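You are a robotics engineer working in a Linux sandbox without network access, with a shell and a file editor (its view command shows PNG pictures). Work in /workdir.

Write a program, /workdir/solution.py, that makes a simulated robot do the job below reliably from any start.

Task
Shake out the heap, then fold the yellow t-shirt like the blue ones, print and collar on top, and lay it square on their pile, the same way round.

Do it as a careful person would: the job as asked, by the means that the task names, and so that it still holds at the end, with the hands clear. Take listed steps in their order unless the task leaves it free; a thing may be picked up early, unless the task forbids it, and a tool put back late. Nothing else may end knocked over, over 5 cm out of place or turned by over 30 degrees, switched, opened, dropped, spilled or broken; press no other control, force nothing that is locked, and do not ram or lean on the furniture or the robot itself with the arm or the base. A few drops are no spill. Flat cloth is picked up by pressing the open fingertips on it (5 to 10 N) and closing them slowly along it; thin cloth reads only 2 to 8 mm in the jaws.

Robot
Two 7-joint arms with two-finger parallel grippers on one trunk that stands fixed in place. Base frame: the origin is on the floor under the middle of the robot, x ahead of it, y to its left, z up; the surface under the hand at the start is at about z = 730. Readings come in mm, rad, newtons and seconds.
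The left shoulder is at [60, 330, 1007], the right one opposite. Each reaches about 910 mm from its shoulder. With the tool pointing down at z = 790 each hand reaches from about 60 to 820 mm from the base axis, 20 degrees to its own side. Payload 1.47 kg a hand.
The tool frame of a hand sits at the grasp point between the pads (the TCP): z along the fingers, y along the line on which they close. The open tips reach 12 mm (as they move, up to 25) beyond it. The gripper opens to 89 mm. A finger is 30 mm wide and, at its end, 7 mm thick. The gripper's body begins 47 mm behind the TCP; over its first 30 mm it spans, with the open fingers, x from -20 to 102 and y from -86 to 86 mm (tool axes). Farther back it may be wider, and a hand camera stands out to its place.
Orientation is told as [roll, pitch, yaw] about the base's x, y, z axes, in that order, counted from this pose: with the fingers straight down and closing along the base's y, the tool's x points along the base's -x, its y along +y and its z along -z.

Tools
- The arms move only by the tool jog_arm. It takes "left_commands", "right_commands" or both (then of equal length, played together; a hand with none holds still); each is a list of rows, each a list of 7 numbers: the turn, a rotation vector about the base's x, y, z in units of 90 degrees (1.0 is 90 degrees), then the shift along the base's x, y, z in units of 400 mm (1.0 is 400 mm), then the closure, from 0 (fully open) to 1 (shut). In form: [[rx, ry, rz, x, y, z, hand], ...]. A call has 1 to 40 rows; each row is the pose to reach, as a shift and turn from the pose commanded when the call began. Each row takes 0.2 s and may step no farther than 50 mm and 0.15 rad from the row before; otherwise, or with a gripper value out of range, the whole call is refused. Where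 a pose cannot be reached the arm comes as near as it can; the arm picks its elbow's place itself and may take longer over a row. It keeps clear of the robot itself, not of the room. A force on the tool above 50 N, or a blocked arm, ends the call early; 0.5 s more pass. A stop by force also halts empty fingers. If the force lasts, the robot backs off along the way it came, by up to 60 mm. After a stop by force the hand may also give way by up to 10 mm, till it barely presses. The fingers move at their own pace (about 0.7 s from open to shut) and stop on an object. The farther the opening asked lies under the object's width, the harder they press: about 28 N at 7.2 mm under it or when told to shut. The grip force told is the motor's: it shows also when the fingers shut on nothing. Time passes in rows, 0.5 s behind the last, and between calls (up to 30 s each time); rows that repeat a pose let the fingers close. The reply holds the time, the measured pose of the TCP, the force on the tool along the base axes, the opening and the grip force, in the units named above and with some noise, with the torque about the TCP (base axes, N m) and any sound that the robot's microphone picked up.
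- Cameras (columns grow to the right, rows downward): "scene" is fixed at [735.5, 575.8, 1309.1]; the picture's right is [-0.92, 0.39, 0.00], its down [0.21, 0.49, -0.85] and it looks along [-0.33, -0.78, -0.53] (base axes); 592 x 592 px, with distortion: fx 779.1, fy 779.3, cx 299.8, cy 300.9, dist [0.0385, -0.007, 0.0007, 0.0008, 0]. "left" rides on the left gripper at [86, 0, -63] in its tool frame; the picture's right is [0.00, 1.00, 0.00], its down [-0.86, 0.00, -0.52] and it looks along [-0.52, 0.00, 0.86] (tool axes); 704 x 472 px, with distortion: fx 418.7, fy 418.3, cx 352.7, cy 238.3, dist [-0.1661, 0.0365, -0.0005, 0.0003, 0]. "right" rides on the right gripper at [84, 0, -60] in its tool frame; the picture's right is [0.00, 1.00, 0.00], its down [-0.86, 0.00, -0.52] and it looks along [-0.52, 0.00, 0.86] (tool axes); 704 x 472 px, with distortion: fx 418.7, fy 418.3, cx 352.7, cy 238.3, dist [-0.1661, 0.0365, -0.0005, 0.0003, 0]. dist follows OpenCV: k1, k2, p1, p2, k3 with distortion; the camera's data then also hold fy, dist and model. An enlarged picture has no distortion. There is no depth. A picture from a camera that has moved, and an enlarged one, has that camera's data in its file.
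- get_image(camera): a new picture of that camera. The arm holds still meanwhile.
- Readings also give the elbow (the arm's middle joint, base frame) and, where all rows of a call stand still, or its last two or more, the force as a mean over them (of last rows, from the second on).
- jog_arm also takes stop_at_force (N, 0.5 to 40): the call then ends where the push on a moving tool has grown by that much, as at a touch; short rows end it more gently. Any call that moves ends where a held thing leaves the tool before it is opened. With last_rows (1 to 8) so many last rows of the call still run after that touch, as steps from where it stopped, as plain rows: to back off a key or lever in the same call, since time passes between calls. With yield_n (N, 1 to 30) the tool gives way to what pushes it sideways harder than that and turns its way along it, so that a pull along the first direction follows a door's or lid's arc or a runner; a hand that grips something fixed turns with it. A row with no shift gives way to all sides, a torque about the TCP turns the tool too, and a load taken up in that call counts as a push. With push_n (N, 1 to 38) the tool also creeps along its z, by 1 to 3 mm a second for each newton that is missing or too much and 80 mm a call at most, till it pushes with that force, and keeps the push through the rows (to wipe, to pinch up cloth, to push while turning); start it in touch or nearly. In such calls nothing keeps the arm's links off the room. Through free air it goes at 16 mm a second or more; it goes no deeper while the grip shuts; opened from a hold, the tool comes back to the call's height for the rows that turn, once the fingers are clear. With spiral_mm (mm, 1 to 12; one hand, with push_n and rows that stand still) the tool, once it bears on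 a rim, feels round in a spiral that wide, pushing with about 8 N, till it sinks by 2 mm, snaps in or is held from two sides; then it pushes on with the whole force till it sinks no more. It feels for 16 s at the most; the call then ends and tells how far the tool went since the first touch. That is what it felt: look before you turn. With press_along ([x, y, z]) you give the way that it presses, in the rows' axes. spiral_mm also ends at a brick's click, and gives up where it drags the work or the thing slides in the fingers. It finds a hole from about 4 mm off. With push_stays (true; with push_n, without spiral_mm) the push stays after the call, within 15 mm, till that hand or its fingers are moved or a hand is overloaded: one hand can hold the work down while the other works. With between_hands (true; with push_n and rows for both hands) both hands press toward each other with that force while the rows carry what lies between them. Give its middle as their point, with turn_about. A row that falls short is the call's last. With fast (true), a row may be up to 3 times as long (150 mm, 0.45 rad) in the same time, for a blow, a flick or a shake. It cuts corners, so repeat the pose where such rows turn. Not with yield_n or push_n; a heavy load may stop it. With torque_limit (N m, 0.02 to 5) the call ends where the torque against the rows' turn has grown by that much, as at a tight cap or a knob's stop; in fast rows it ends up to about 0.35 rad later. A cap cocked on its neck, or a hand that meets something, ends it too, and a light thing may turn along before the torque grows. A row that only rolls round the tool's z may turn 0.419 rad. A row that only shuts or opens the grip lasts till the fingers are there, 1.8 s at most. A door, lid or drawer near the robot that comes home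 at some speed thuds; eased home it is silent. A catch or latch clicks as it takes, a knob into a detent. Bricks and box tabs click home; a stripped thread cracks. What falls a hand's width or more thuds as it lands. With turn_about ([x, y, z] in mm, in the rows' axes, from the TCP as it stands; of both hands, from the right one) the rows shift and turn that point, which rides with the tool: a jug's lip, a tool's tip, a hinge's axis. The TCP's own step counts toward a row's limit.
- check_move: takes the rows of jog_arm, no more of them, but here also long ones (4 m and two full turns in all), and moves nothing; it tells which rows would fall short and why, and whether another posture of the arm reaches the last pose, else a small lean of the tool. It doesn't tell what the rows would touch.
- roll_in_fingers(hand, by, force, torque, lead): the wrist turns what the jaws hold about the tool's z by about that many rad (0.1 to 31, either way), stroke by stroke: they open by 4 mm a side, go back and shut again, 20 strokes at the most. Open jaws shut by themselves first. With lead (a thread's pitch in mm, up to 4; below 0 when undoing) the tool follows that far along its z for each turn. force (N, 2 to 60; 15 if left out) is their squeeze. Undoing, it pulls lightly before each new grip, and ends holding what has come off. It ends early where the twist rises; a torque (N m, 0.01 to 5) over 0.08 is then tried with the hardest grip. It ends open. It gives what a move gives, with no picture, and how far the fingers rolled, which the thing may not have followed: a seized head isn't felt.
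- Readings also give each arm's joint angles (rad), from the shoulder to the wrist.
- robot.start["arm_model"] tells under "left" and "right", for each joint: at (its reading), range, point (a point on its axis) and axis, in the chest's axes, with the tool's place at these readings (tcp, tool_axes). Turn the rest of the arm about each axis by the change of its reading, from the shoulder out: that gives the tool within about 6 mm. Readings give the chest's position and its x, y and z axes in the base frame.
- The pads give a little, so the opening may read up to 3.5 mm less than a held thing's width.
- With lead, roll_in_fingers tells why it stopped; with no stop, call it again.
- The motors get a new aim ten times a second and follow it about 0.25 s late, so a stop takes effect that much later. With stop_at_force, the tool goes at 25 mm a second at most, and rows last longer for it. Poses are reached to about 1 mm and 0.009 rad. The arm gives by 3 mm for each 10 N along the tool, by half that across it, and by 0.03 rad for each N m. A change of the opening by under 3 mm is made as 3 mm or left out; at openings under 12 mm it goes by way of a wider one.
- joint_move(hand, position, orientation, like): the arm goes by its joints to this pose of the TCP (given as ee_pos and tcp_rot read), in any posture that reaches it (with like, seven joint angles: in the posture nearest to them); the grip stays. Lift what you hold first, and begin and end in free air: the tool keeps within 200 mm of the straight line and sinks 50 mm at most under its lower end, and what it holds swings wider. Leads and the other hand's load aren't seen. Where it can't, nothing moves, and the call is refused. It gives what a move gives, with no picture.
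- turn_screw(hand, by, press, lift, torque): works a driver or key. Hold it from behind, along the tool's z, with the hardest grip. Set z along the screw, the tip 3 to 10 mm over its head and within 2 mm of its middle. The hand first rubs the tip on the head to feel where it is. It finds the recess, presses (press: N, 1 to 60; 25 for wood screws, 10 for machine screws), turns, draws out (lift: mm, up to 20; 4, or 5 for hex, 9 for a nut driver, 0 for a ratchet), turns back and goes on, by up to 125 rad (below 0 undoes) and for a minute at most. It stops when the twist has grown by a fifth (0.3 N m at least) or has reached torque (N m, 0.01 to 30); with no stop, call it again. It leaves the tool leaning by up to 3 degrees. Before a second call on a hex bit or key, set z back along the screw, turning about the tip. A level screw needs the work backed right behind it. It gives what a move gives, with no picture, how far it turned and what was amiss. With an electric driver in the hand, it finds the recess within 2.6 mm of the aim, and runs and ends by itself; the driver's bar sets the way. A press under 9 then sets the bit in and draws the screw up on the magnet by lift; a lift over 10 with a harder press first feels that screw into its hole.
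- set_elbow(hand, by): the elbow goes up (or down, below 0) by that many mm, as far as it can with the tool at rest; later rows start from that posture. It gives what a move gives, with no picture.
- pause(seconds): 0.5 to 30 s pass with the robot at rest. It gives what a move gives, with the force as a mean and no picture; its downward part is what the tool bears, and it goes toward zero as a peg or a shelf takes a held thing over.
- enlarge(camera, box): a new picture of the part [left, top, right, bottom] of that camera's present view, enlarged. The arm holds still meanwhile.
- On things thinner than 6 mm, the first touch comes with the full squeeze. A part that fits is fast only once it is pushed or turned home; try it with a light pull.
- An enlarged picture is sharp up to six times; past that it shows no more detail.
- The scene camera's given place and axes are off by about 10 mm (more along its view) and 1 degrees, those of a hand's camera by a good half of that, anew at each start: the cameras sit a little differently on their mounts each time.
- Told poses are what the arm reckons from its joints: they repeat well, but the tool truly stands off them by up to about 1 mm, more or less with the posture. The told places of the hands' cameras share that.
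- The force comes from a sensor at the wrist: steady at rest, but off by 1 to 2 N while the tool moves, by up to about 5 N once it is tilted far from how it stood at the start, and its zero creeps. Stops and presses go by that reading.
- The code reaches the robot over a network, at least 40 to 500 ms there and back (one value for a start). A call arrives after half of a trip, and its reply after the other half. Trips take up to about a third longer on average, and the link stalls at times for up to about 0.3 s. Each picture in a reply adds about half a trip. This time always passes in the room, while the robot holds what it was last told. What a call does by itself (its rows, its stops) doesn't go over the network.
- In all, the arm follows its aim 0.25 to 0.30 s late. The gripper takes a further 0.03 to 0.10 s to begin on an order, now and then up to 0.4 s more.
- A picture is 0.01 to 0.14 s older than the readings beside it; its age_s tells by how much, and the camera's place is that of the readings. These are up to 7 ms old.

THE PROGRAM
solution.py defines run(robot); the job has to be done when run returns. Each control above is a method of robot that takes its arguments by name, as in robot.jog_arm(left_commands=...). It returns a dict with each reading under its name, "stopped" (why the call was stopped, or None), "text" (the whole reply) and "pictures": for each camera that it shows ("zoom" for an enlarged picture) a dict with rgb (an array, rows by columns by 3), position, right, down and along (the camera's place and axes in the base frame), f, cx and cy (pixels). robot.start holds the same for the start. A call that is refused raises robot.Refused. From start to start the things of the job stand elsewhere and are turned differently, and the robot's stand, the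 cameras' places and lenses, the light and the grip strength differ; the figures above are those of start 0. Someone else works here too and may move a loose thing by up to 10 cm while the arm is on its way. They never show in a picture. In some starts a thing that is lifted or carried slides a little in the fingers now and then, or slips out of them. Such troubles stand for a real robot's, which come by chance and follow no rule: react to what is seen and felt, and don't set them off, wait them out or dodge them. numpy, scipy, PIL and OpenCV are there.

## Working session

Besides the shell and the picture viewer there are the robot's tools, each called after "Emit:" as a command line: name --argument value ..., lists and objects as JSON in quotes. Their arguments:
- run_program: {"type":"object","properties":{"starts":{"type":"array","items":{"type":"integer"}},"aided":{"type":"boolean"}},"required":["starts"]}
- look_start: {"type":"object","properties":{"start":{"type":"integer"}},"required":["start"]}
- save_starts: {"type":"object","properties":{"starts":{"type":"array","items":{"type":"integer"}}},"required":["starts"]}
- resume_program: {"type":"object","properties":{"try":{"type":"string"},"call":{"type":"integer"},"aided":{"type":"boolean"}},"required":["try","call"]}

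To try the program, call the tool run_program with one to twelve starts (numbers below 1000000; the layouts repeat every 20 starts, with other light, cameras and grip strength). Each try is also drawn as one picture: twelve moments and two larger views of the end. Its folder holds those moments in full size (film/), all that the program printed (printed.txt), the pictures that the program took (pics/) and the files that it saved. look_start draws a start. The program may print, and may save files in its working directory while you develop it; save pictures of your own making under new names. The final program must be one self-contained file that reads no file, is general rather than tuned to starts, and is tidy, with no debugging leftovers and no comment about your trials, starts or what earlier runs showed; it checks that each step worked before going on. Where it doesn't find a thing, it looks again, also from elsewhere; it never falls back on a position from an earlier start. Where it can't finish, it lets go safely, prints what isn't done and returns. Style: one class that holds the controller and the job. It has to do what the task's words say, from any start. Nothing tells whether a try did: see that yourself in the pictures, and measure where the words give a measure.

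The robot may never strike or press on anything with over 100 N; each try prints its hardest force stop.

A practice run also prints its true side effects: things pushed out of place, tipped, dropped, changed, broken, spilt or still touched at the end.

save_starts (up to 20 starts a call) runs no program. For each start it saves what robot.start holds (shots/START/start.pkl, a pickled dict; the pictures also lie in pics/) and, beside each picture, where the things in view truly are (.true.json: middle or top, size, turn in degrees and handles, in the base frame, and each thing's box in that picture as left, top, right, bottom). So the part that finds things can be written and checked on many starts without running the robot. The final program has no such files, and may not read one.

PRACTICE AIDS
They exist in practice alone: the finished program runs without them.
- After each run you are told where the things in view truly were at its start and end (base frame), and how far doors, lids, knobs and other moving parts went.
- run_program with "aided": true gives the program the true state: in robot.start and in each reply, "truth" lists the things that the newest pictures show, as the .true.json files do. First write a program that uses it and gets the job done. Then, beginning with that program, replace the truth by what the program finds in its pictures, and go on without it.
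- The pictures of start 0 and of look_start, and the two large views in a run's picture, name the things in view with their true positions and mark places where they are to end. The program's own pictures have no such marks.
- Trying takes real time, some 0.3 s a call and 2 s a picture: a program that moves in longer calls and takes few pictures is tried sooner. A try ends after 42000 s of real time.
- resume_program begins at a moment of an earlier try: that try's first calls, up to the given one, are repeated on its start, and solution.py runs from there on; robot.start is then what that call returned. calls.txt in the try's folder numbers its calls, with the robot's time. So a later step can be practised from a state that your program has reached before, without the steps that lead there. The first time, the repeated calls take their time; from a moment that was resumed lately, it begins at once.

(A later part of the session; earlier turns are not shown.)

```bash
cd /workdir; cat src/f_exp.py src/y_dbg.py src/z_run.py; cat dev/r.py; cat dev/lg.py; cat dev/t7.py; ls runs runs/007 | head -60
```

```text
    def carry(self, cloth, heading, pile, style):
        packet = read_box(cloth, heading)
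        self.log('packet', packet)
        length = packet.size[0]+8
        out = packet.frame[2]
        edge = to_table(packet.frame, [packet.size[0]/2, 0])
        turn = wrap(pile.frame[2]+180-out)
        if style == 'scoop' and toward(out)[0] > 0:
            style = 'narrow'
        outward = bearing(edge-SHOULDER['right'][:2])
        heading, turn = min(((wrap(out+s), turn+t) for s in (90, -90) for t in (0, 360, -360)),
                            key=lambda c: max(abs(c[0]-outward), abs(c[0]+c[1]+50), abs(c[0]+c[1]+25)))
        goal = to_table(pile.frame, [length/2, 0])
        back = toward(pile.frame[2])
        self.log('carry', style, heading, turn)
        if style == 'scoop':
            lean, opening = 50., 60.
            lower = (opening/2+7)*np.sin(np.radians(lean))
            grip = np.r_[edge+toward(out)*(8-opening/2*np.cos(np.radians(lean))), self.TABLE+lower, heading, -lean*toward(out)]
            inside = shifted(grip, -32*toward(out))
            shut = shifted(inside, opening/2*np.cos(np.radians(lean))*toward(out)*0.5, -lower+14)
            self.move({'right': [opened(shifted(grip, rise=120), opening), shifted(grip, rise=20), shifted(grip, rise=20)]}, 120)
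            self.move({'right': [grip, grip, inside, inside, opened((inside+shut)/2, 36), opened(shut, 14), opened(shut, 0)]}, 16)
            if not self.holds('right'):
                self.put_down()
                self.log('scoop missed')
                return self.carry(self.look_at_work(16), out, pile, 'wide')
            end = np.r_[goal-12*back, pile.height+16, heading+turn, -lean*back]
            release = [end, end, opened(shifted(end, rise=8), 36), shifted(end, 50*back, 12), shifted(end, 70*back, 70)]
            grip = shut
        else:
            opening, inset = {'narrow': (40, 10), 'wide': (60, 20)}[style]
            grip = pose_at(edge-inset*toward(out), self.TABLE-(opening > 50)*2, heading)
            if not self.pinch({'right': grip}, opening):
                return False
            end = pose_at(goal-5*back, pile.height+14, heading+turn)
            release = self.letting_go(end, 45)+[shifted(end, rise=80)]
        raised = pose_at(grip[:2]-toward(out)*0.7*length, self.TABLE+0.85*length, heading)
        clear = pose_at(raised, pile.height+length+45, heading)
        over = pose_at(goal-back*(length+30), pile.height+length+25, heading+turn)
        if not self.move({'right': [raised, clear]}, 45):
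            return False
        self.snap(clear[:3]-[0, 0, 130])
        if not self.move({'right': [shifted(over, rise=20), over, over]}, [75, 45, 45]):
            return False
        self.snap(np.r_[pile.frame[:2], 900])
        if not self.move({'right': [shifted(over, 35*back, -25), end]}, 35):
            return False
        self.snap(np.r_[pile.frame[:2], 830])
        return self.move({'right': release[1:]}, 35)

    def turn_over(self, cloth, heading):
        packet = read_box(cloth, heading)
        self.log('packet', packet)
        length, out = packet.size[0], packet.frame[2]
        holds = [(to_table(packet.frame, [length/2-10, v]), out) for v in (75, -75)]
        poses = pinch_pair(*holds, self.TABLE)
        if not (poses and self.pinch(poses)):
            return False
        way = -toward(out)
        return self.move({hand: [shifted(p, way*130, 200), shifted(p, way*60, 270), shifted(p, -way*70, 260), shifted(p, -way*70, 255), shifted(p, -way*35, 228)]
                          + self.letting_go(shifted(p, way*190, 18)) for hand, p in poses.items()}, 45)

    def work(self, shake_first, style):
        self.get_ready()
        pile = self.find_pile()
        self.log('pile', pile)
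        for attempt in range(2):
            flat = self.lay_flat(shake_first and not attempt)
            if not flat:
                return
            cloth, shirt = flat
            cloth = self.fold_sides(cloth, shirt, 184)
            if cloth:
                self.log('strip', read_box(cloth, shirt.frame[2]))
                cloth = self.fold_in_half(cloth, shirt, 224)
            if cloth:
                break
            self.put_down()
            self.MOST_SPREADS = 3
        else:
            return
        heading = shirt.frame[2]
        if style == 'two':
            if not self.turn_over(cloth, heading):
                return self.put_down()
            cloth = self.look_at_work(16)
            packet = read_box(cloth, heading+180)
            self.log('turned', packet)
            pile.frame[2] += 0
            self.watch()
            done = self.carry_plain(cloth, heading+180, pile)
        else:
            self.watch()
            done = self.carry(cloth, heading, pile, style)
        if not done:
            self.put_down()
        self.snap(np.r_[pile.frame[:2], 800])
        cloth = self.look('yellow', pile.height+15, [view_from(*pile.frame[:2]+[-20, 0], 1250)])
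        self.log('placed', cloth and read_box(cloth, pile.frame[2]))

    def carry_plain(self, cloth, heading, pile):
        packet = read_box(cloth, heading)
        length, out = packet.size[0], packet.frame[2]
        edge = to_table(packet.frame, [length/2, 0])
        turn = wrap(pile.frame[2]-out)
        outward = bearing(edge-SHOULDER['right'][:2])
        heading, turn = min(((wrap(out+s), turn+t) for s in (90, -90) for t in (0, 360, -360)),
                            key=lambda c: max(abs(c[0]-outward), abs(c[0]+c[1]+50), abs(c[0]+c[1]+25)))
        goal = to_table(pile.frame, [length/2, 0])
        back = toward(pile.frame[2])
        grip = pose_at(edge-12*toward(out), self.TABLE, heading)
        if not self.pinch({'right': grip}, 44):
            return False
        end = pose_at(goal-12*back, pile.height+3, heading+turn)
        raised = pose_at(grip[:2]-toward(out)*0.7*length, self.TABLE+0.85*length, heading)
        clear = pose_at(raised, pile.height+length+30, heading)
        over = pose_at(goal-back*(length+30), pile.height+length, heading+turn)
        if not self.move({'right': [raised, clear, shifted(over, rise=30), over, over]}, [45, 45, 75, 45, 45]):
            return False
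        self.snap(np.r_[pile.frame[:2], 900])
        return self.move({'right': [shifted(over, 35*back, -25)]+self.letting_go(end, 44)}, 35)


import time, pickle, sys
np.set_printoptions(precision=1, suppress=True, linewidth=200)
CENTRES = {(521,-155):0,(538,-153):1,(515,-162):2,(516,-151):3,(523,-148):4,(509,-159):5,(528,-148):6,(515,-151):7,(516,-171):8,(515,-178):9,(542,-161):10,(533,-172):12,(533,-150):13,(532,-181):14,(518,-173):15,(531,-174):16,(531,-156):17,(513,-153):18,(539,-154):19}
def log(*a):
    with open('log.txt', 'a') as f: print(*a, file=f)
def layout(robot):
    t = [t for t in robot.start.get('truth') or [] if 'yellow' in t['name']]
    return CENTRES[min(CENTRES, key=lambda c: np.hypot(c[0]-t[0]['centre'][0], c[1]-t[0]['centre'][1]))] if t else 0
class Spy:
    def __init__(s, robot):
        s.r = robot; s.start = robot.start; s.Refused = robot.Refused; s.t0 = time.time(); s.n = 0; s.calls = 0; s.job = None
    def __getattr__(s, name):
        def call(**kw):
            f = sys._getframe(1); names = []
            while f: names.append(f.f_code.co_name); f = f.f_back
            names = [n for n in names if n not in ('send', 'move', 'picture', 'look', 'call', 'snap') and not n.startswith('<')]
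            r = getattr(s.r, name)(**kw); s.calls += 1
            if name in ('get_image', 'enlarge'):
                c = 'zoom' if name == 'enlarge' else kw['camera']
                tag = names[1] if names[0] == 'look_at_work' else names[0]
                pickle.dump({**r['pictures'][c], 'truth': r.get('truth'), 'mount': s.job.mount, 'wood': s.job.wood, 'held': s.job.last_held}, open(f'p_{s.n:03d}_{c}_{tag}.pkl', 'wb'))
                if c != 'right': log(f'   pic {s.n} {c} {tag} call {s.calls}', *[f"open {t.get('lies_open')}" for t in r.get('truth') or [] if 'yellow' in t['name']])
                s.n += 1
            else:
                extra = [l for l in r['text'].split('\n') if not l.startswith(('time_s', 'left_', 'right_', 'chest', 'left joints', 'right joints'))]
                hs = [h for h in SIDE if h+'_commands' in kw or kw.get('hand') == h]
                n = len(kw.get(hs[0]+'_commands', [])) if hs else 0
                log(f"[{r['time_s']:.1f} real {time.time()-s.t0:.0f}] jog {names[0]} n={n}", *[f"{h[0].upper()} {np.array(r[h+'_ee_pos'])} w{r[h+'_gripper_width']} F{r[h+'_force']} q{np.round(r[h+'_joint angles'],1)}" for h in hs], *extra)
            return r
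        return call

class Trial(ShirtFolder):
    log = staticmethod(log)
    def watch(self): self.move({'left': [pose_at([520, 230], 1150, -90, 90)]}, 120)
    def snap(self, at):
        p = self.robot.get_image(camera='left')['pictures']['left']
        c = project(p, at); r = 230*p['f']/distance(at, p['position'])
        box = np.clip(np.r_[c-r, c+r], 0, [703, 471, 703, 471]).astype(int)
        if min(box[2:]-box[:2]) > 40: self.robot.enlarge(camera='left', box=box.tolist())
    def closing(self, opening): return [0] if self.quick else [opening/2, 0]
    def hem_holds(self, cloth, a, b):
        if self.hem == 0: return hold_at(cloth, a, 16), hold_at(cloth, b, 16)
        if self.hem == 1: return hold_at(cloth, a, 8), hold_at(cloth, b, 8)
        e = unit(b-a); n = np.array([-e[1], e[0]]); n *= np.sign(n@(cloth.points.mean(0)-a))
        return (a+12*e+8*n, bearing(-e)), (b-12*e+8*n, bearing(e))
    def hem_release(self, pose, whole_hem):
        if not (whole_hem and self.hem == 2): return super().hem_release(pose, whole_hem)
        out = np.array([np.sign(pose[0]-540), 0]); low = shifted(pose, rise=-3)
        return [low, low, opened(low, 22), shifted(low, 42*out), shifted(low, 45*out, 60)]
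    def spread(self, poses, whole_hem, front_away=None):
        log('SPREAD', whole_hem, front_away, poses)
        return super().spread(poses, whole_hem, front_away)
    def good_enough(self, shirt, count):
        log('SHIRT', count, shirt.frame, 'flat', shirt.flat, 'hem', shirt.hem_good, 'up', shirt.face_up)
        return shirt.flat or (count >= 5 and shirt.hem_good) or count >= 7
    def front_faces_away(self, middle):
        r = super().front_faces_away(middle); log('FRONT', r); return r

def run(robot):
    k = layout(robot)
    spy = Spy(robot); job = spy.job = Trial(spy)
    shake_first, job.quick, job.hem, style = {
        0: (1, 1, 0, 'narrow'), 2: (0, 0, 1, 'scoop'), 15: (1, 0, 2, 'two'), 17: (0, 1, 2, 'wide'), 8: (1, 1, 1, 'two'), 12: (0, 0, 0, 'scoop'),
        1: (1, 0, 1, 'narrow'), 3: (0, 1, 0, 'two'), 4: (1, 1, 2, 'scoop'), 5: (0, 0, 2, 'narrow'), 6: (1, 0, 0, 'wide'), 9: (0, 1, 1, 'scoop')}.get(k, (1, 0, 0, 'narrow'))
    job.hem_pinch = (32, 26, 34)[job.hem]
    job.MOST_SPREADS = 8; job.along_hem = k in (0, 2, 15, 3, 5, 9)
    log('LAYOUT', k, shake_first, job.quick, job.hem, style, job.along_hem)
    job.work(shake_first, style)
exec(open('/workdir/dev/t1.py').read().split("if __name__")[0]); exec(open('/workdir/src/d_shape.py').read())
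import os,re
def files(run,s,pat): return [f for f in sorted(glob.glob(f'/workdir/runs/{run:03d}_start{s}/p_*.pkl')) if re.search(pat,os.path.basename(f))]
def topof(f,h=735):
    z=load(f); return overhead(remount(z,z['mount']),h),z
def clothof(f,h=735,col='yellow'):
    top,z=topof(f,h); c=find_cloth(top,z['wood'],col)
    if c: c.truth=[t for t in z['truth'] or [] if 'yellow' in t['name']]; c.held=z['held']
    return c
def grid(im):
    for x in range(300,801,100):
        for y in range(-1000,201,100): cv2.drawMarker(im,px([x,y]),(0,0,255),cv2.MARKER_CROSS,7,1)
    return im
def starts(run): return sorted(int(d.split('start')[1]) for d in glob.glob(f'/workdir/runs/{run:03d}_start*'))
import sys,re
def brief(path,pat='.'):
    out=[];t0=r0=0
    for l in open(path):
        m=re.match(r'\[([\d.]+) real (\d+)\] (\w+) (\S*) ?(n=\d+)?',l)
        if not m:
            if not l.startswith(('   truth','pinch')) and re.search(pat,l): out.append(l.strip()[:150])
            continue
        t,r=float(m[1]),int(m[2])
        hs=re.findall(r'([LR]) \[\s*(\S+)\s+(\S+)\s+([\d.]+)\s*\] w([\d.]+) F\[(.*?)\]',l)
        tail=l.split(']')[-1].strip()[:90]
        s=f"{t:.0f} {m[4]} {m[5] or ''} {t-t0:.1f}s/{r-r0} "+' '.join(f"{h[0]}z{float(h[3]):.0f} w{h[4]} F{','.join(str(round(float(x))) for x in h[5].split(','))}" for h in hs)+' '+tail
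        if re.search(pat,s): out.append(s)
        t0,r0=t,r
    return out
if __name__=='__main__':
    print('\n'.join(brief(sys.argv[1],sys.argv[2] if len(sys.argv)>2 else '.')))
exec(open('/workdir/dev/r.py').read())
ims=[]
for s in map(int,sys.argv[2:]):
    fs=files(int(sys.argv[1]),s,'zoom_(lay_flat|fold)')
    k=[i for i,f in enumerate(fs) if 'fold_sides' in f][0]
    for f in (fs[k-1:k+3]):
        ims.append(crop(grid(topof(f,738)[0]),f'{s}',830,270,130,-430))
sheet(ims,4,'a',1)
runs:
002_start0
003_start0
003_start1
003_start2
003_start3
004_start0
004_start1
004_start12
004_start15
004_start17
004_start18
004_start2
004_start3
004_start4
004_start6
004_start7
004_start9
005_start0
005_start1
005_start14
005_start15
005_start17
005_start2
005_start3
005_start4
005_start5
005_start6
005_start8
005_start9
006_start0
006_start1
006_start2
006_start3
006_start4
006_start5
007_start0
007_start1
007_start12
007_start15
007_start17
007_start2
007_start3
007_start4
007_start5
007_start6
007_start8
007_start9ls: cannot access 'runs/007': No such file or directory
```

```bash
cd /workdir; cat dev/mock.py dev/dry.py; cat dev/t1.py | head -60; ls shots shots/0 shots/0/pics; cat shots/0/pics/*scene.true.json
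```

```text
import sys; sys.path.insert(0,'/workdir/dev')
import numpy as np, pickle, glob, os
from scipy.spatial.transform import Rotation as Rot
from kin import Arm, R0
class Refused(Exception): pass
def segdist(a,b,c,d):
    t=np.linspace(0,1,12)[:,None]
    return np.linalg.norm((a+t*(b-a))[:,None]-(c+t*(d-c))[None],axis=2).min()
class Mock:
    Refused=Refused
    def __init__(s,start,pics,truth=None):
        s.start=pickle.load(open(f'/workdir/shots/{start}/start.pkl','rb'))
        s.A={h:Arm(s.start['arm_model'][h]) for h in ('left','right')}
        s.q={h:s.A[h].at.copy() for h in s.A}; s.g={h:0. for h in s.A}
        s.cmd={h:s.A[h].fk(s.q[h]) for h in s.A}
        s.t=0; s.pics=pics; s.n=0; s.truth=truth; s.calls=0; s.last=None
    def say(s,t):
        s.said=getattr(s,'said',[])
        if s.calls not in s.said and len(s.said)<8: s.said.append(s.calls); print(t[:120])
    def reply(s,text='',stopped=None,**kw):
        s.calls+=1; s.t+=0.3
        r={'time_s':s.t,'text':text,'stopped':stopped,'pictures':{},'truth':s.truth}
        for h in s.A:
            p,R=s.A[h].fk(s.q[h])
            r.update({h+'_ee_pos':p.tolist(),h+'_tcp_rot':Rot.from_matrix(R@R0).as_euler('xyz').tolist(),h+'_force':[0,0,0],h+'_gripper_width':max(5,89*(1-s.g[h])),h+'_finger_force':28*(s.g[h]>.99),h+'_joint angles':s.q[h].tolist()})
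        r.update(kw); return r
    def solve(s,h,p,R):
        A=s.A[h]; q=s.q[h].copy()
        for it in range(25):
            a,B,pts,axs=A.fk(q,True)
            e=np.r_[p-a,300*Rot.from_matrix(R@B.T).as_rotvec()]
            if np.linalg.norm(e)<0.3 and it>0: break
            J=np.vstack([np.cross(axs,a-pts).T,300*axs.T])
            Jp=J.T@np.linalg.inv(J@J.T+25*np.eye(6))
            dq=Jp@e
            if it==0: dq+=(np.eye(7)-Jp@J)@(np.array([0,0,-q[2],0,0,0,0])*0.1)
            q=np.clip(q+dq*min(1,0.3/max(abs(dq).max(),1e-9)),A.rng[:,0],A.rng[:,1]); q[3]=max(q[3],0.45)
        if np.linalg.norm(e)>4: return np.linalg.norm(e)
        s.q[h]=q; return np.linalg.norm(e)
    def links(s,h):
        p,R,pts,_=s.A[h].fk(s.q[h],True)
        return [(pts[0],pts[3],55,'upper'),(pts[3],pts[4],48,'fore'),(pts[4],pts[6],48,'wrist'),(pts[6]-R[:,2]*30,p-R[:,2]*60,45,'hand'),(p-R[:,2]*55+R[:,1]*50,p-R[:,2]*55-R[:,1]*50,22,'knuckles'),(p-R[:,2]*62+R[:,0]*86,p-R[:,2]*120+R[:,0]*30,18,'cam'),(p,p-R[:,2]*50,18,'fingers')]
    def jog_arm(s,left_commands=None,right_commands=None,fast=False,**kw):
        C={h:np.array(c,float) for h,c in (('left',left_commands),('right',right_commands)) if c is not None}
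        n=len(next(iter(C.values()))); assert all(len(c)==n for c in C.values()) and 1<=n<=40
        assert not (fast and ('push_n' in kw or 'yield_n' in kw))
        base=dict(s.cmd); text=''
        for i in range(n):
            for h,c in C.items():
                prev=c[i-1] if i else np.zeros(7)
                d=np.linalg.norm(c[i,3:6]-prev[3:6])*400; a=(Rot.from_rotvec(c[i,:3]*np.pi/2)*Rot.from_rotvec(prev[:3]*np.pi/2).inv()).magnitude()
                if d>50*(3 if fast else 1) or a>.15*(3 if fast else 1) or not 0<=c[i,6]<=1: raise Refused(f'row {i} {h} {d} {a} {c[i,6]}')
                p=base[h][0]+c[i,3:6]*400; R=Rot.from_rotvec(c[i,:3]*np.pi/2).as_matrix()@base[h][1]
                q0=s.q[h]; e=s.solve(h,p,R); s.cmd[h]=(p,R); s.g[h]=c[i,6]
                if e>4: s.say(f'MOCK call {s.calls} row {i} {h} short by {e:.0f} at {p.round()} q {s.q[h].round(1)}')
                low=min(min(a[2],b[2])-r for a,b,r,nm in s.links(h) if nm!='fingers')
                if low<733: s.say(f'MOCK call {s.calls} row {i} {h} body low {low:.0f}')
            gap=min((segdist(a,b,c,d)-r-t,n1,n2) for a,b,r,n1 in s.links('left') for c,d,t,n2 in s.links('right'))
            if gap[0]<15: s.say(f'MOCK call {s.calls} row {i} arms near {gap}')
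            s.t+=0.2
            if 'stop_at_force' in kw:
                if any(s.cmd[h][0][2]<754 and c[-1,5]<0 for h,c in C.items()) or (len(C)==2 and i>=3):
                    s.t+=.5; return s.reply(stopped='force')
        s.t+=.5
        return s.reply(text)
    def joint_move(s,hand,position,orientation,like=None):
        R=Rot.from_euler('xyz',orientation).as_matrix()@R0
        s.q[hand],e=s.A[hand].ik(np.array(position),R,np.array(like if like is not None else s.q[hand]),w=0.3)
        assert e<3,e
        s.cmd[hand]=s.A[hand].fk(s.q[hand]); s.t+=3.5
        return s.reply()
    def pause(s,seconds): s.t+=seconds; return s.reply()
    def get_image(s,camera):
        if camera!='right': return s.reply(pictures={camera:s.start['pictures'][camera]})
        p=pickle.load(open(s.pics[min(s.n,len(s.pics)-1)],'rb')); s.n+=1; s.last=p
        s.truth=p.get('truth')
        return s.reply(pictures={camera:p})
    def enlarge(s,camera,box):
        assert box[2]>box[0] and box[3]>box[1]
        return s.reply(pictures={'zoom':s.last})
def go(start,pics):
    os.makedirs('/tmp/mock',exist_ok=True); os.chdir('/tmp/mock'); open('log.txt','w')
    ns={}; exec(compile(open('/workdir/solution.py').read(),'solution.py','exec'),ns)
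    m=Mock(start,pics); ns['run'](m); print('mock ended',round(m.t,1),'s',m.calls,'calls')
import sys; sys.path.insert(0,'/workdir/dev')
from mock import *
import cv2, json, time
os.makedirs('/tmp/mock',exist_ok=True); os.chdir('/tmp/mock'); open('log.txt','w')
exec(compile(open('/workdir/solution.py').read(),'solution.py','exec'))
WOOD=np.array([170.,150,110])
def synth(poly,face_up=False):
    top=np.full(MAP_SHAPE+(3,),WOOD,np.uint8)
    cv2.fillPoly(top,[np.int32(((MAP_CORNER-poly)/PIXEL)[:,::-1].round())],(190,150,40))
    return find_cloth(top,WOOD,'yellow')
def stages(frame,w=93):
    half=np.array(HALF_SHIRT,float)
    one=np.array([(8,0),(0,48),(30,w),(437,w)]+[(u,-v) for u,v in HALF_SHIRT[:0:-1]],float)
    strip=np.array([(8,0),(0,48),(30,w),(437,w),(437,-w),(30,-w),(0,-48)],float)
    pack=np.array([(8,0),(0,48),(20,w),(224,w),(224,-w),(20,-w),(0,-48)],float)
    return [synth(to_table(frame,p)) for p in (SHIRT,one,strip,pack,pack,pack)]
def pile_of(start):
    for f in sorted(glob.glob(f'/workdir/runs/00[45]_start{start}/p_0[0-3]*.pkl')):
        t=[t for t in pickle.load(open(f,'rb'))['truth'] if 'blue' in t['name']]
        if len(t)==2:
            t=max(t,key=lambda t:t['centre'][2]); return SimpleNamespace(frame=np.r_[t['centre'][:2],t['yaw']+270.],size=np.array([220,180.]),height=778.)
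def dry(start,frame,style):
    m=Mock(start,[f'/workdir/runs/005_start0/p_0{i}_v{i}.pkl' for i in range(4)])
    spy=Spy(m); job=spy.job=Trial(spy); job.quick=0; job.hem=0; job.along_hem=start in (0,9)
    seq=stages(np.array(frame,float))
    def look(colour,height,views):
        job.retire(views[0]); return seq.pop(0) if seq else None
    job.look=look; pile=pile_of(start)
    if pile is None: return
    job.find_pile=lambda:pile
    globals()['mounting_error']=lambda *a:np.zeros(6)
    print('==',start,frame,style,pile.frame)
    job.work(0,style); print('   t',round(m.t,1),'left',len(seq))
if __name__=='__main__':
    for st,fr in ((0,(770,-140,180)),(9,(310,-140,0)),(5,(780,-130,185)),(8,(305,-150,-5))):
        for style in ('narrow','scoop','two'):
            dry(st,fr,style)
import sys,glob,pickle,time
exec(open('/workdir/src/a_head.py').read()); exec(open('/workdir/src/c_vision.py').read())
np.set_printoptions(precision=1, suppress=True, linewidth=200)
def load(f): return pickle.load(open(f,'rb'))
def sheet(ims,cols,name,scale=1.0):
    h=max(i.shape[0] for i in ims); w=max(i.shape[1] for i in ims)
    ims=[np.pad(i,((0,h-i.shape[0]),(0,w-i.shape[1]),(0,0))) for i in ims]; ims+=[np.zeros_like(ims[0])]*(-len(ims)%cols)
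    im=np.vstack([np.hstack(ims[r:r+cols]) for r in range(0,len(ims),cols)])
    if scale!=1: im=cv2.resize(im,None,fx=scale,fy=scale,interpolation=cv2.INTER_AREA)
    cv2.imwrite(f'/workdir/v/{name}.png',im[:,:,::-1])
def px(p): return tuple(int(round(c)) for c in ((MAP_CORNER-np.asarray(p)[:2])/PIXEL)[::-1])
def crop(im,t='',x1=810,x0=270,y1=130,y0=-490):
    (c0,r0),(c1,r1)=px([x1,y1]),px([x0,y0]); im=np.ascontiguousarray(im[r0:r1,c0:c1]); cv2.putText(im,str(t),(5,28),0,1,(255,0,0),2); return im
def old(s,nm):
    p=load(glob.glob(f'/workdir/runs/005_start{s}/p_*_{nm}.pkl')[0]); z=load(glob.glob(f'/workdir/runs/005_start{s}/z_*_{nm}.pkl')[0])
    wood=table_colour(overhead(remount(p,p['mount']),735))
    return find_cloth(overhead(remount(z,z['mount']),735),wood,'yellow')
def draw(c):
    im=c.top.copy(); cs=find_corners(c); st=find_stitching(c)
    for p,s in zip(c.edge,st): cv2.circle(im,px(p),2 if s else 0,(255,0,0) if s else (0,0,0),-1)
    for k in cs: cv2.circle(im,px(k.tip),7,(0,0,255),2)
    for L,a,b in find_hems(c,cs,st): cv2.line(im,px(a.tip),px(b.tip),(0,255,0),2); cv2.putText(im,f'{L:.0f}',px((a.tip+b.tip)/2),0,.8,(0,90,0),2)
    return im
if __name__=='__main__':
    ims=[]
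    for s in (0,1,2,3,4,5,6,8,9,14,15,17):
        for nm in ('a3','a4','a5'):
            if (s in (6,9,14,8) and nm=='a5') or (s,nm)==(8,'a4'): continue
            t=time.process_time(); c=old(s,nm); ims.append(crop(draw(c),f'{s} {nm} {c.area/1480:.0f}'))
    print(time.process_time()-t)
    sheet(ims,7,'a',0.55)
shots:
0
1
10
11
12
13
14
15
16
17
18
19
2
3
4
5
6
7
8
9

shots/0:
pics
start.pkl

shots/0/pics:
000_left.json
000_left.png
000_left.true.json
000_right.json
000_right.png
000_right.true.json
000_scene.json
000_scene.png
000_scene.true.json
{"time_s": 0.0, "things": [{"name": "yellow t-shirt", "centre": [521.0, -155.0, 758.0], "corners": [[431.0, -221.0, 741.0], [568.0, -272.0, 737.0], [596.0, -89.0, 768.0], [514.0, -35.0, 742.0]], "top_z": 803.0, "own_corners": [[490.0, -97.0, 732.0], [448.0, -178.0, 732.0], [449.0, -219.0, 731.0], [549.0, -66.0, 731.0]], "lies_open": 0.21, "neck": [575.0, -241.0, 732.0], "box": [155, 316, 313, 454]}]}
```

View /workdir/start0/pics/000_scene.png

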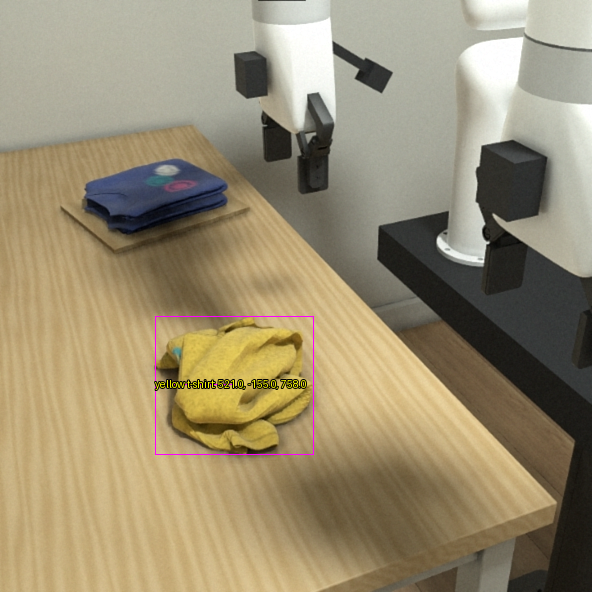

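```bash
cd /workdir; python3 dev/t7.py 7 9 3 15 8; cat dev/t8.py; cp v/a.png v/b.png; python3 dev/t8.py 7 3 15 8 0 5
```

```text
exec(open('/workdir/dev/r.py').read())
ims=[]
for s in map(int,sys.argv[2:]):
    fs=files(int(sys.argv[1]),s,'zoom_(carry|work)')
    row=[]
    for f in fs:
        im=load(f)['rgb']; k=350/max(im.shape[:2]); im=cv2.resize(im,None,fx=k,fy=k,interpolation=cv2.INTER_AREA)
        cv2.putText(im,str(s),(5,28),0,1,(255,0,0),2); row.append(im)
    ims+=row+[np.zeros_like(row[0])]*(5-len(row))
sheet(ims,5,'a',1)Traceback (most recent call last):
  File "/workdir/dev/t8.py", line 9, in <module>
    ims+=row+[np.zeros_like(row[0])]*(5-len(row))
                            ~~~^^^
IndexError: list index out of range
```

View /workdir/v/b.png

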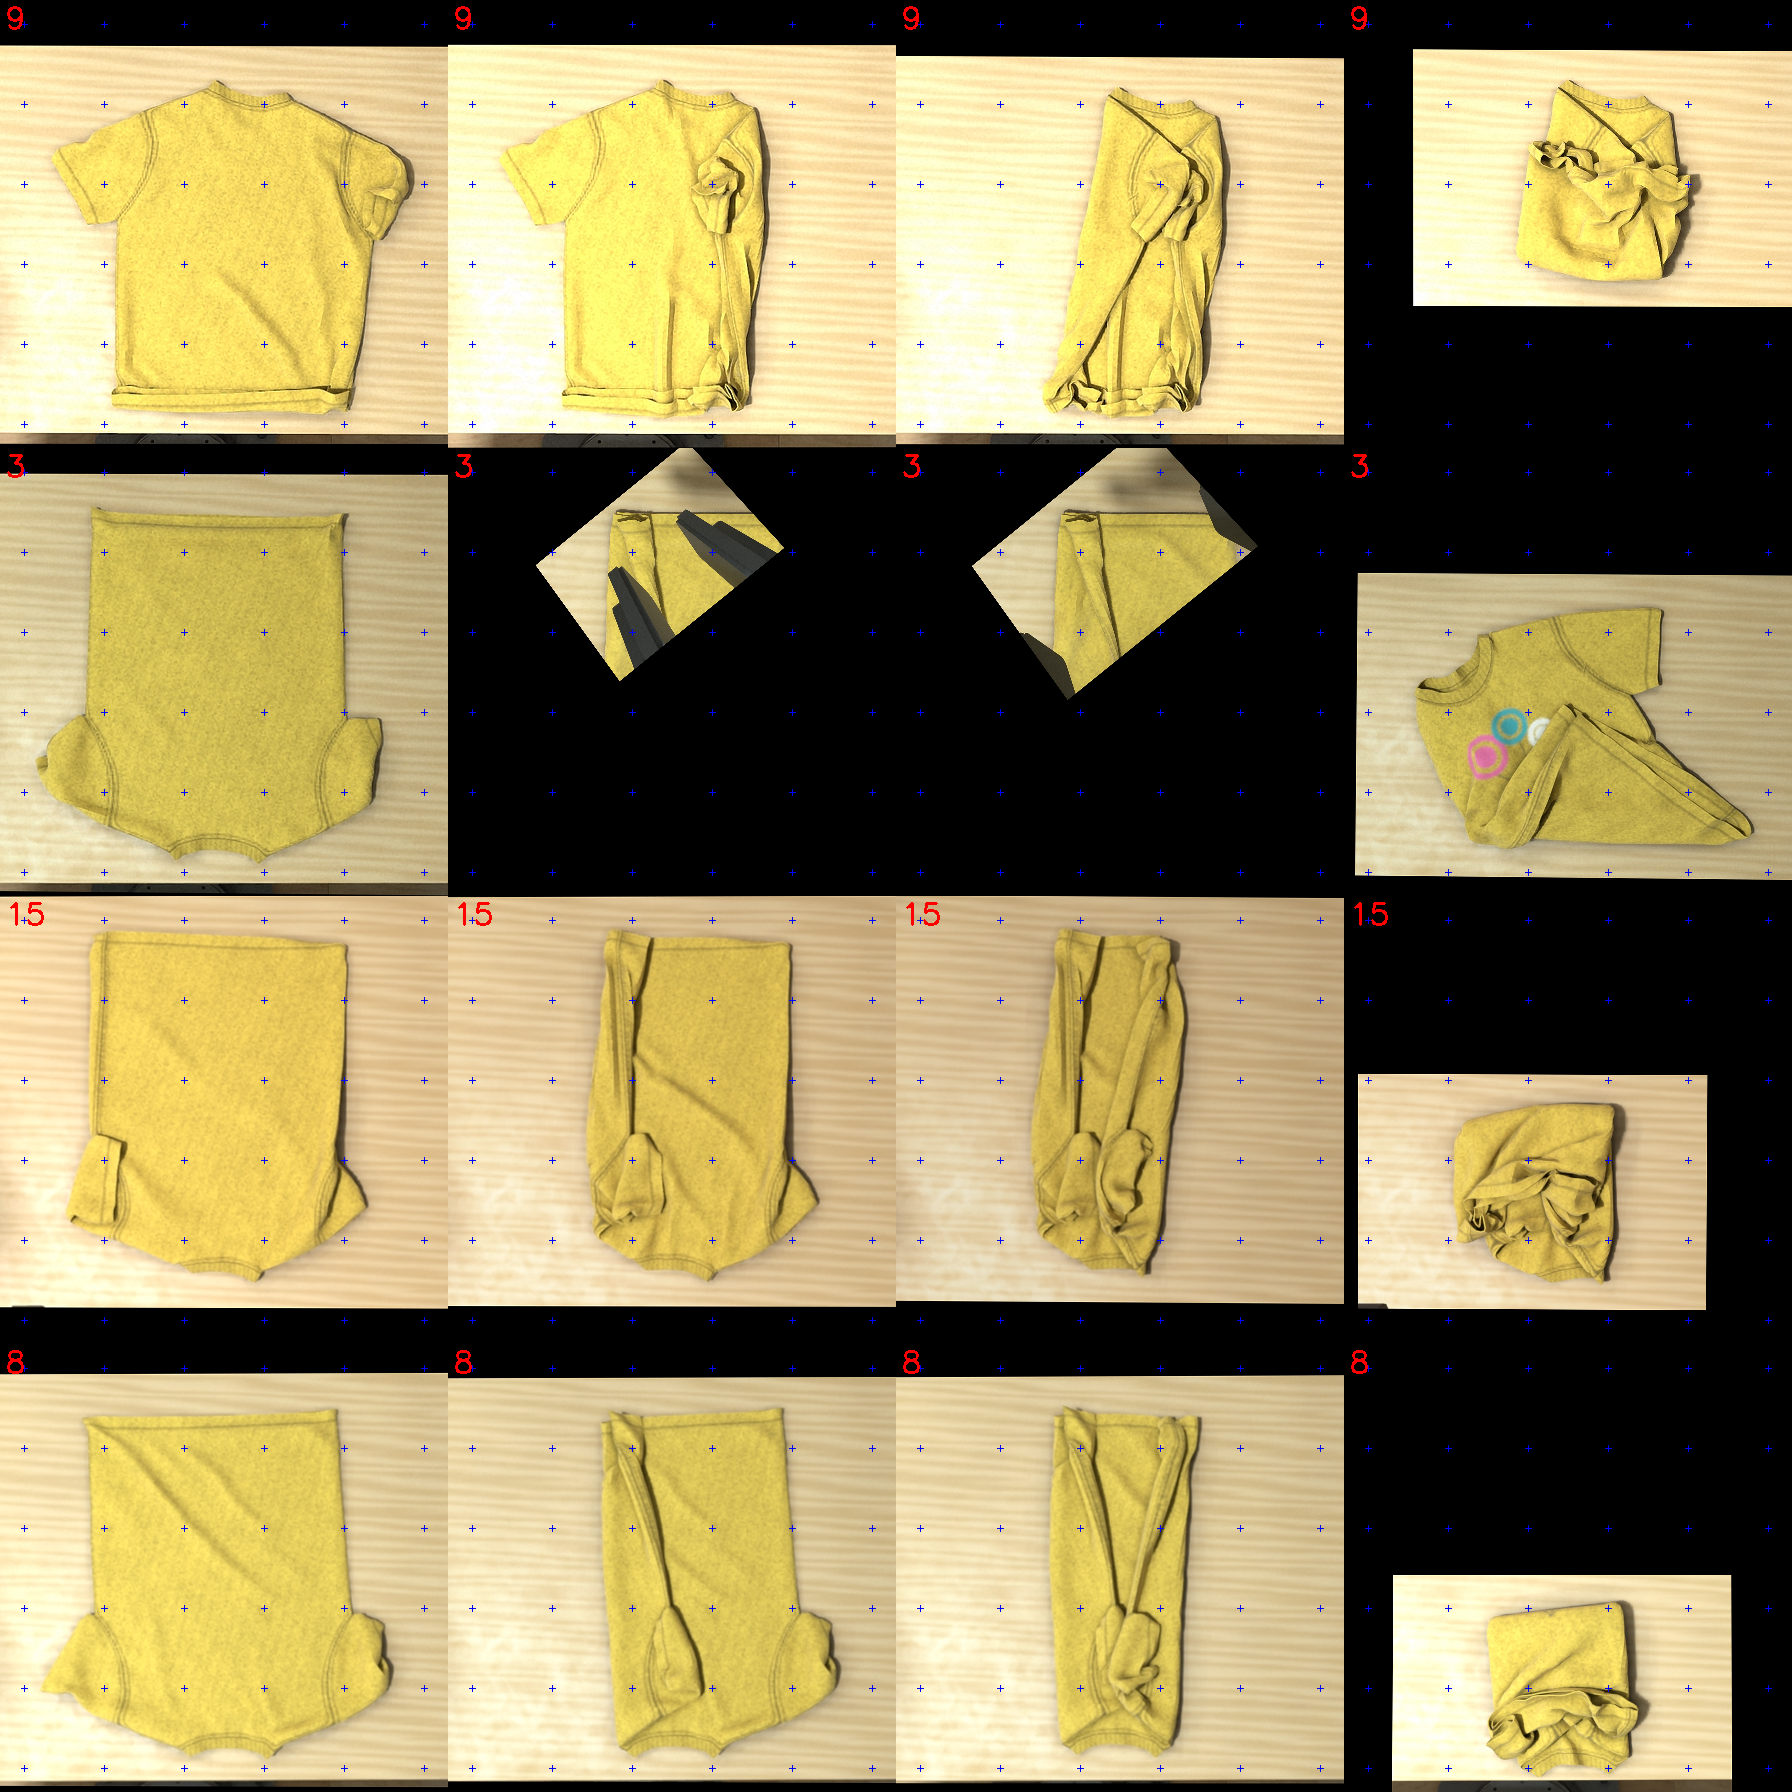

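View /workdir/v/a.png

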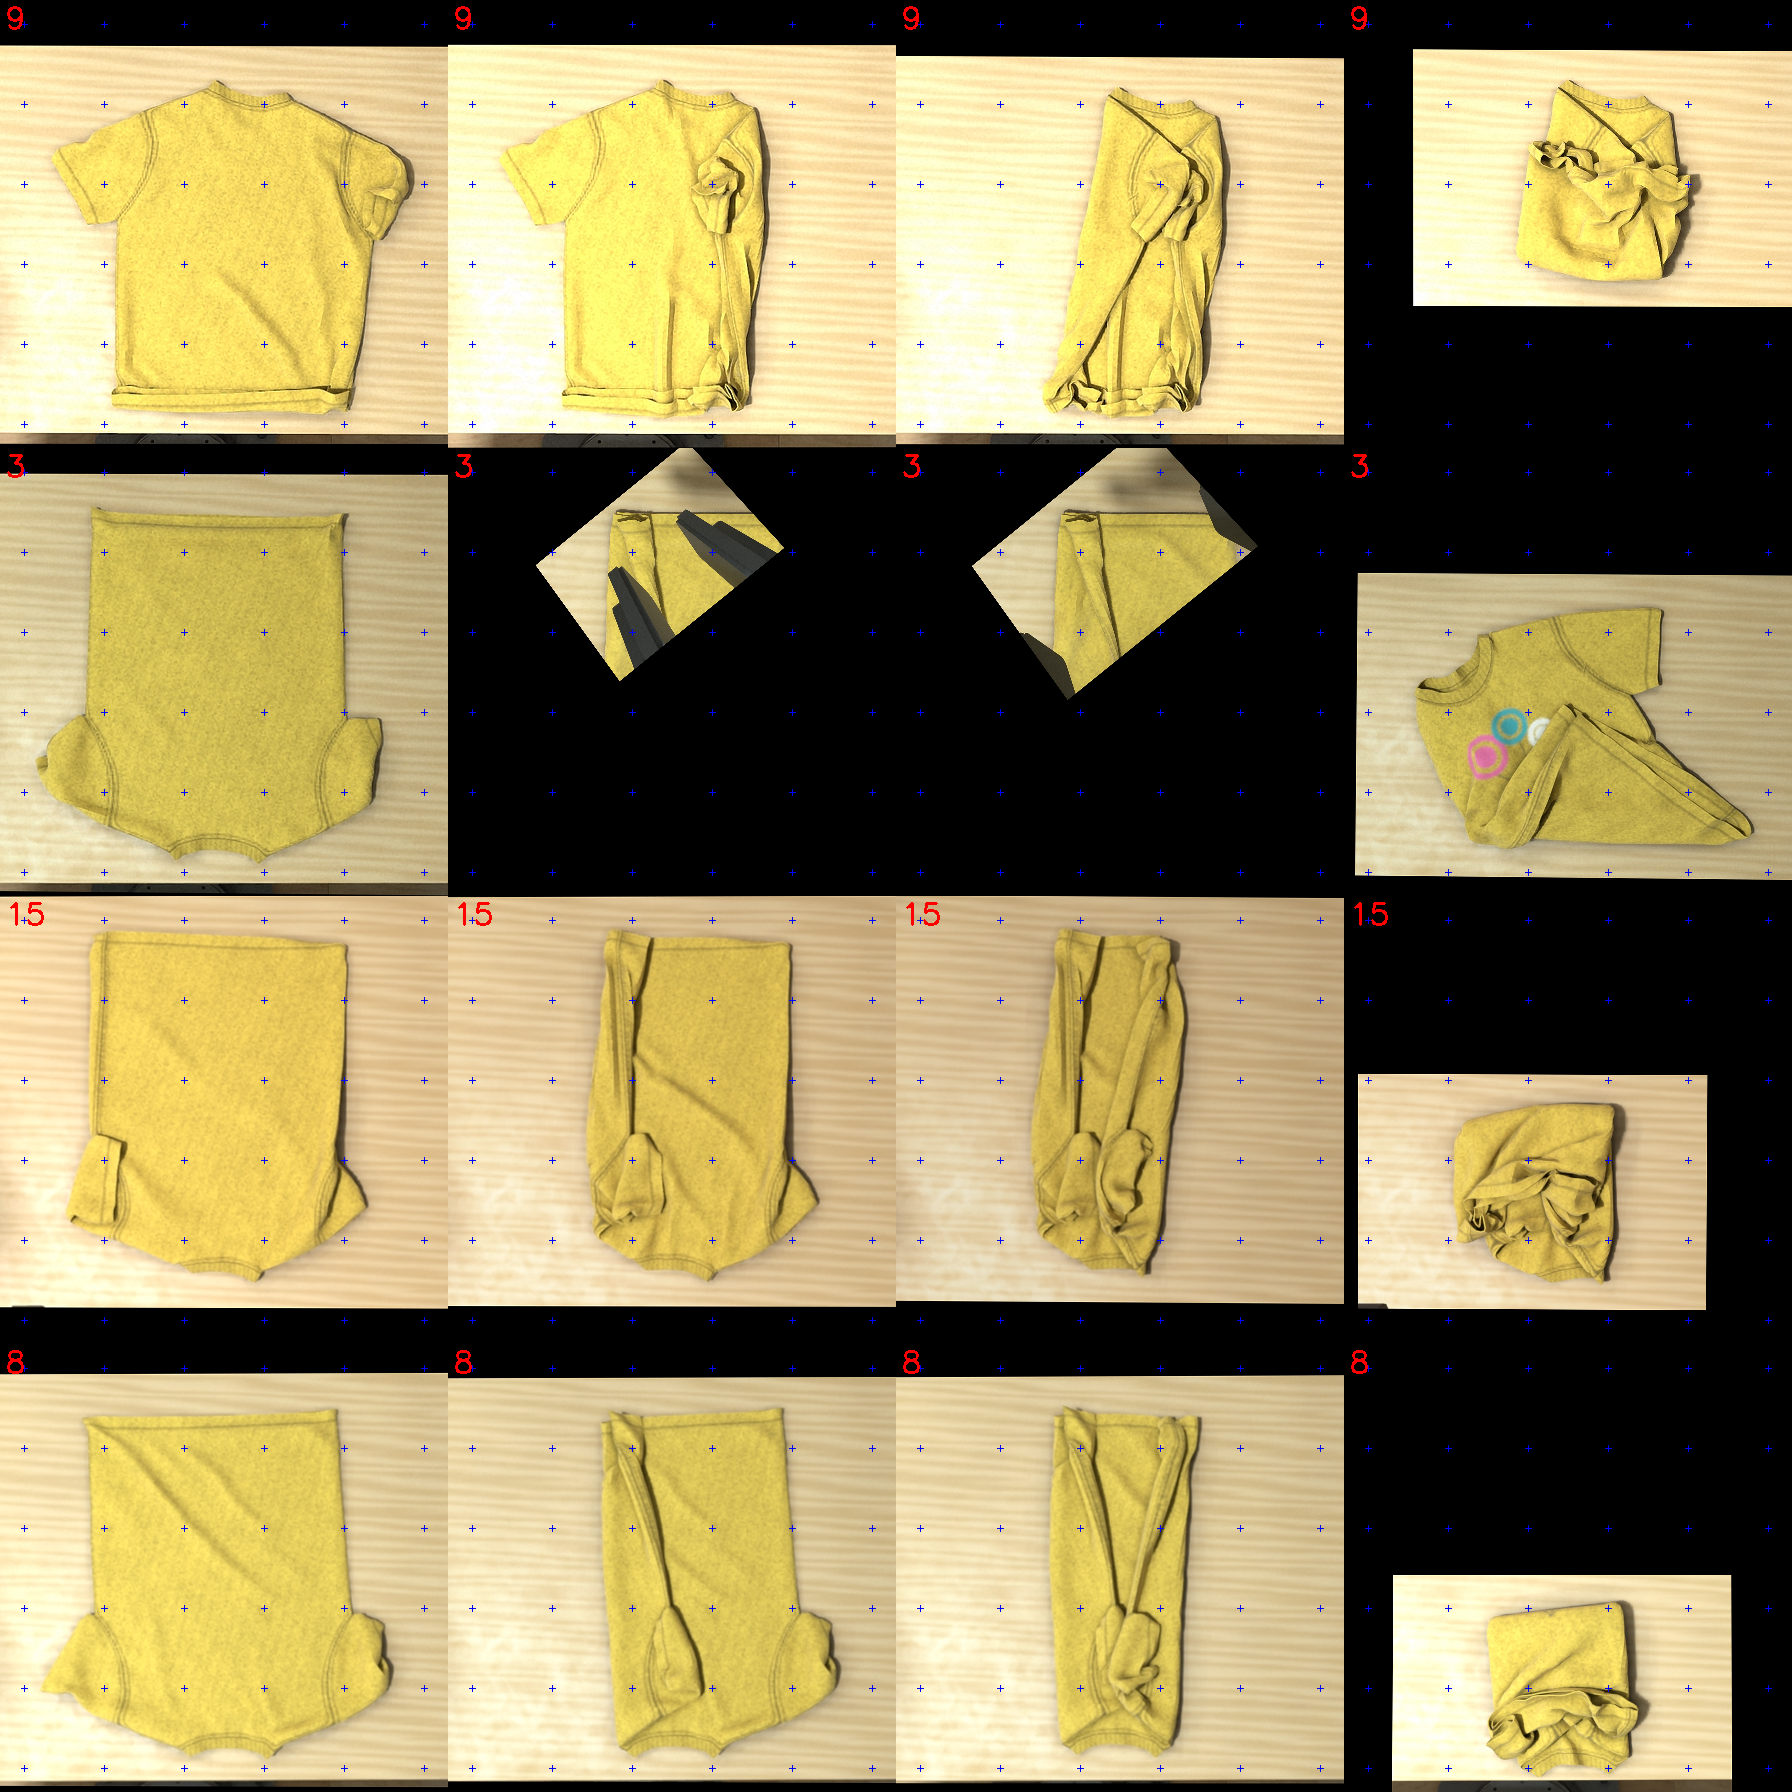

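```bash
cd /workdir; for s in 0 1 2 3 4 5 6 8 9 12 15 17; do echo $s $(ls runs/007_start$s | grep -c 'zoom_\(carry\|work\)'); done; python3 dev/t8.py 7 15 8 0 9
```

```text
0 5
1 0
2 2
3 0
4 0
5 0
6 5
8 4
9 3
12 5
15 4
17 5
```

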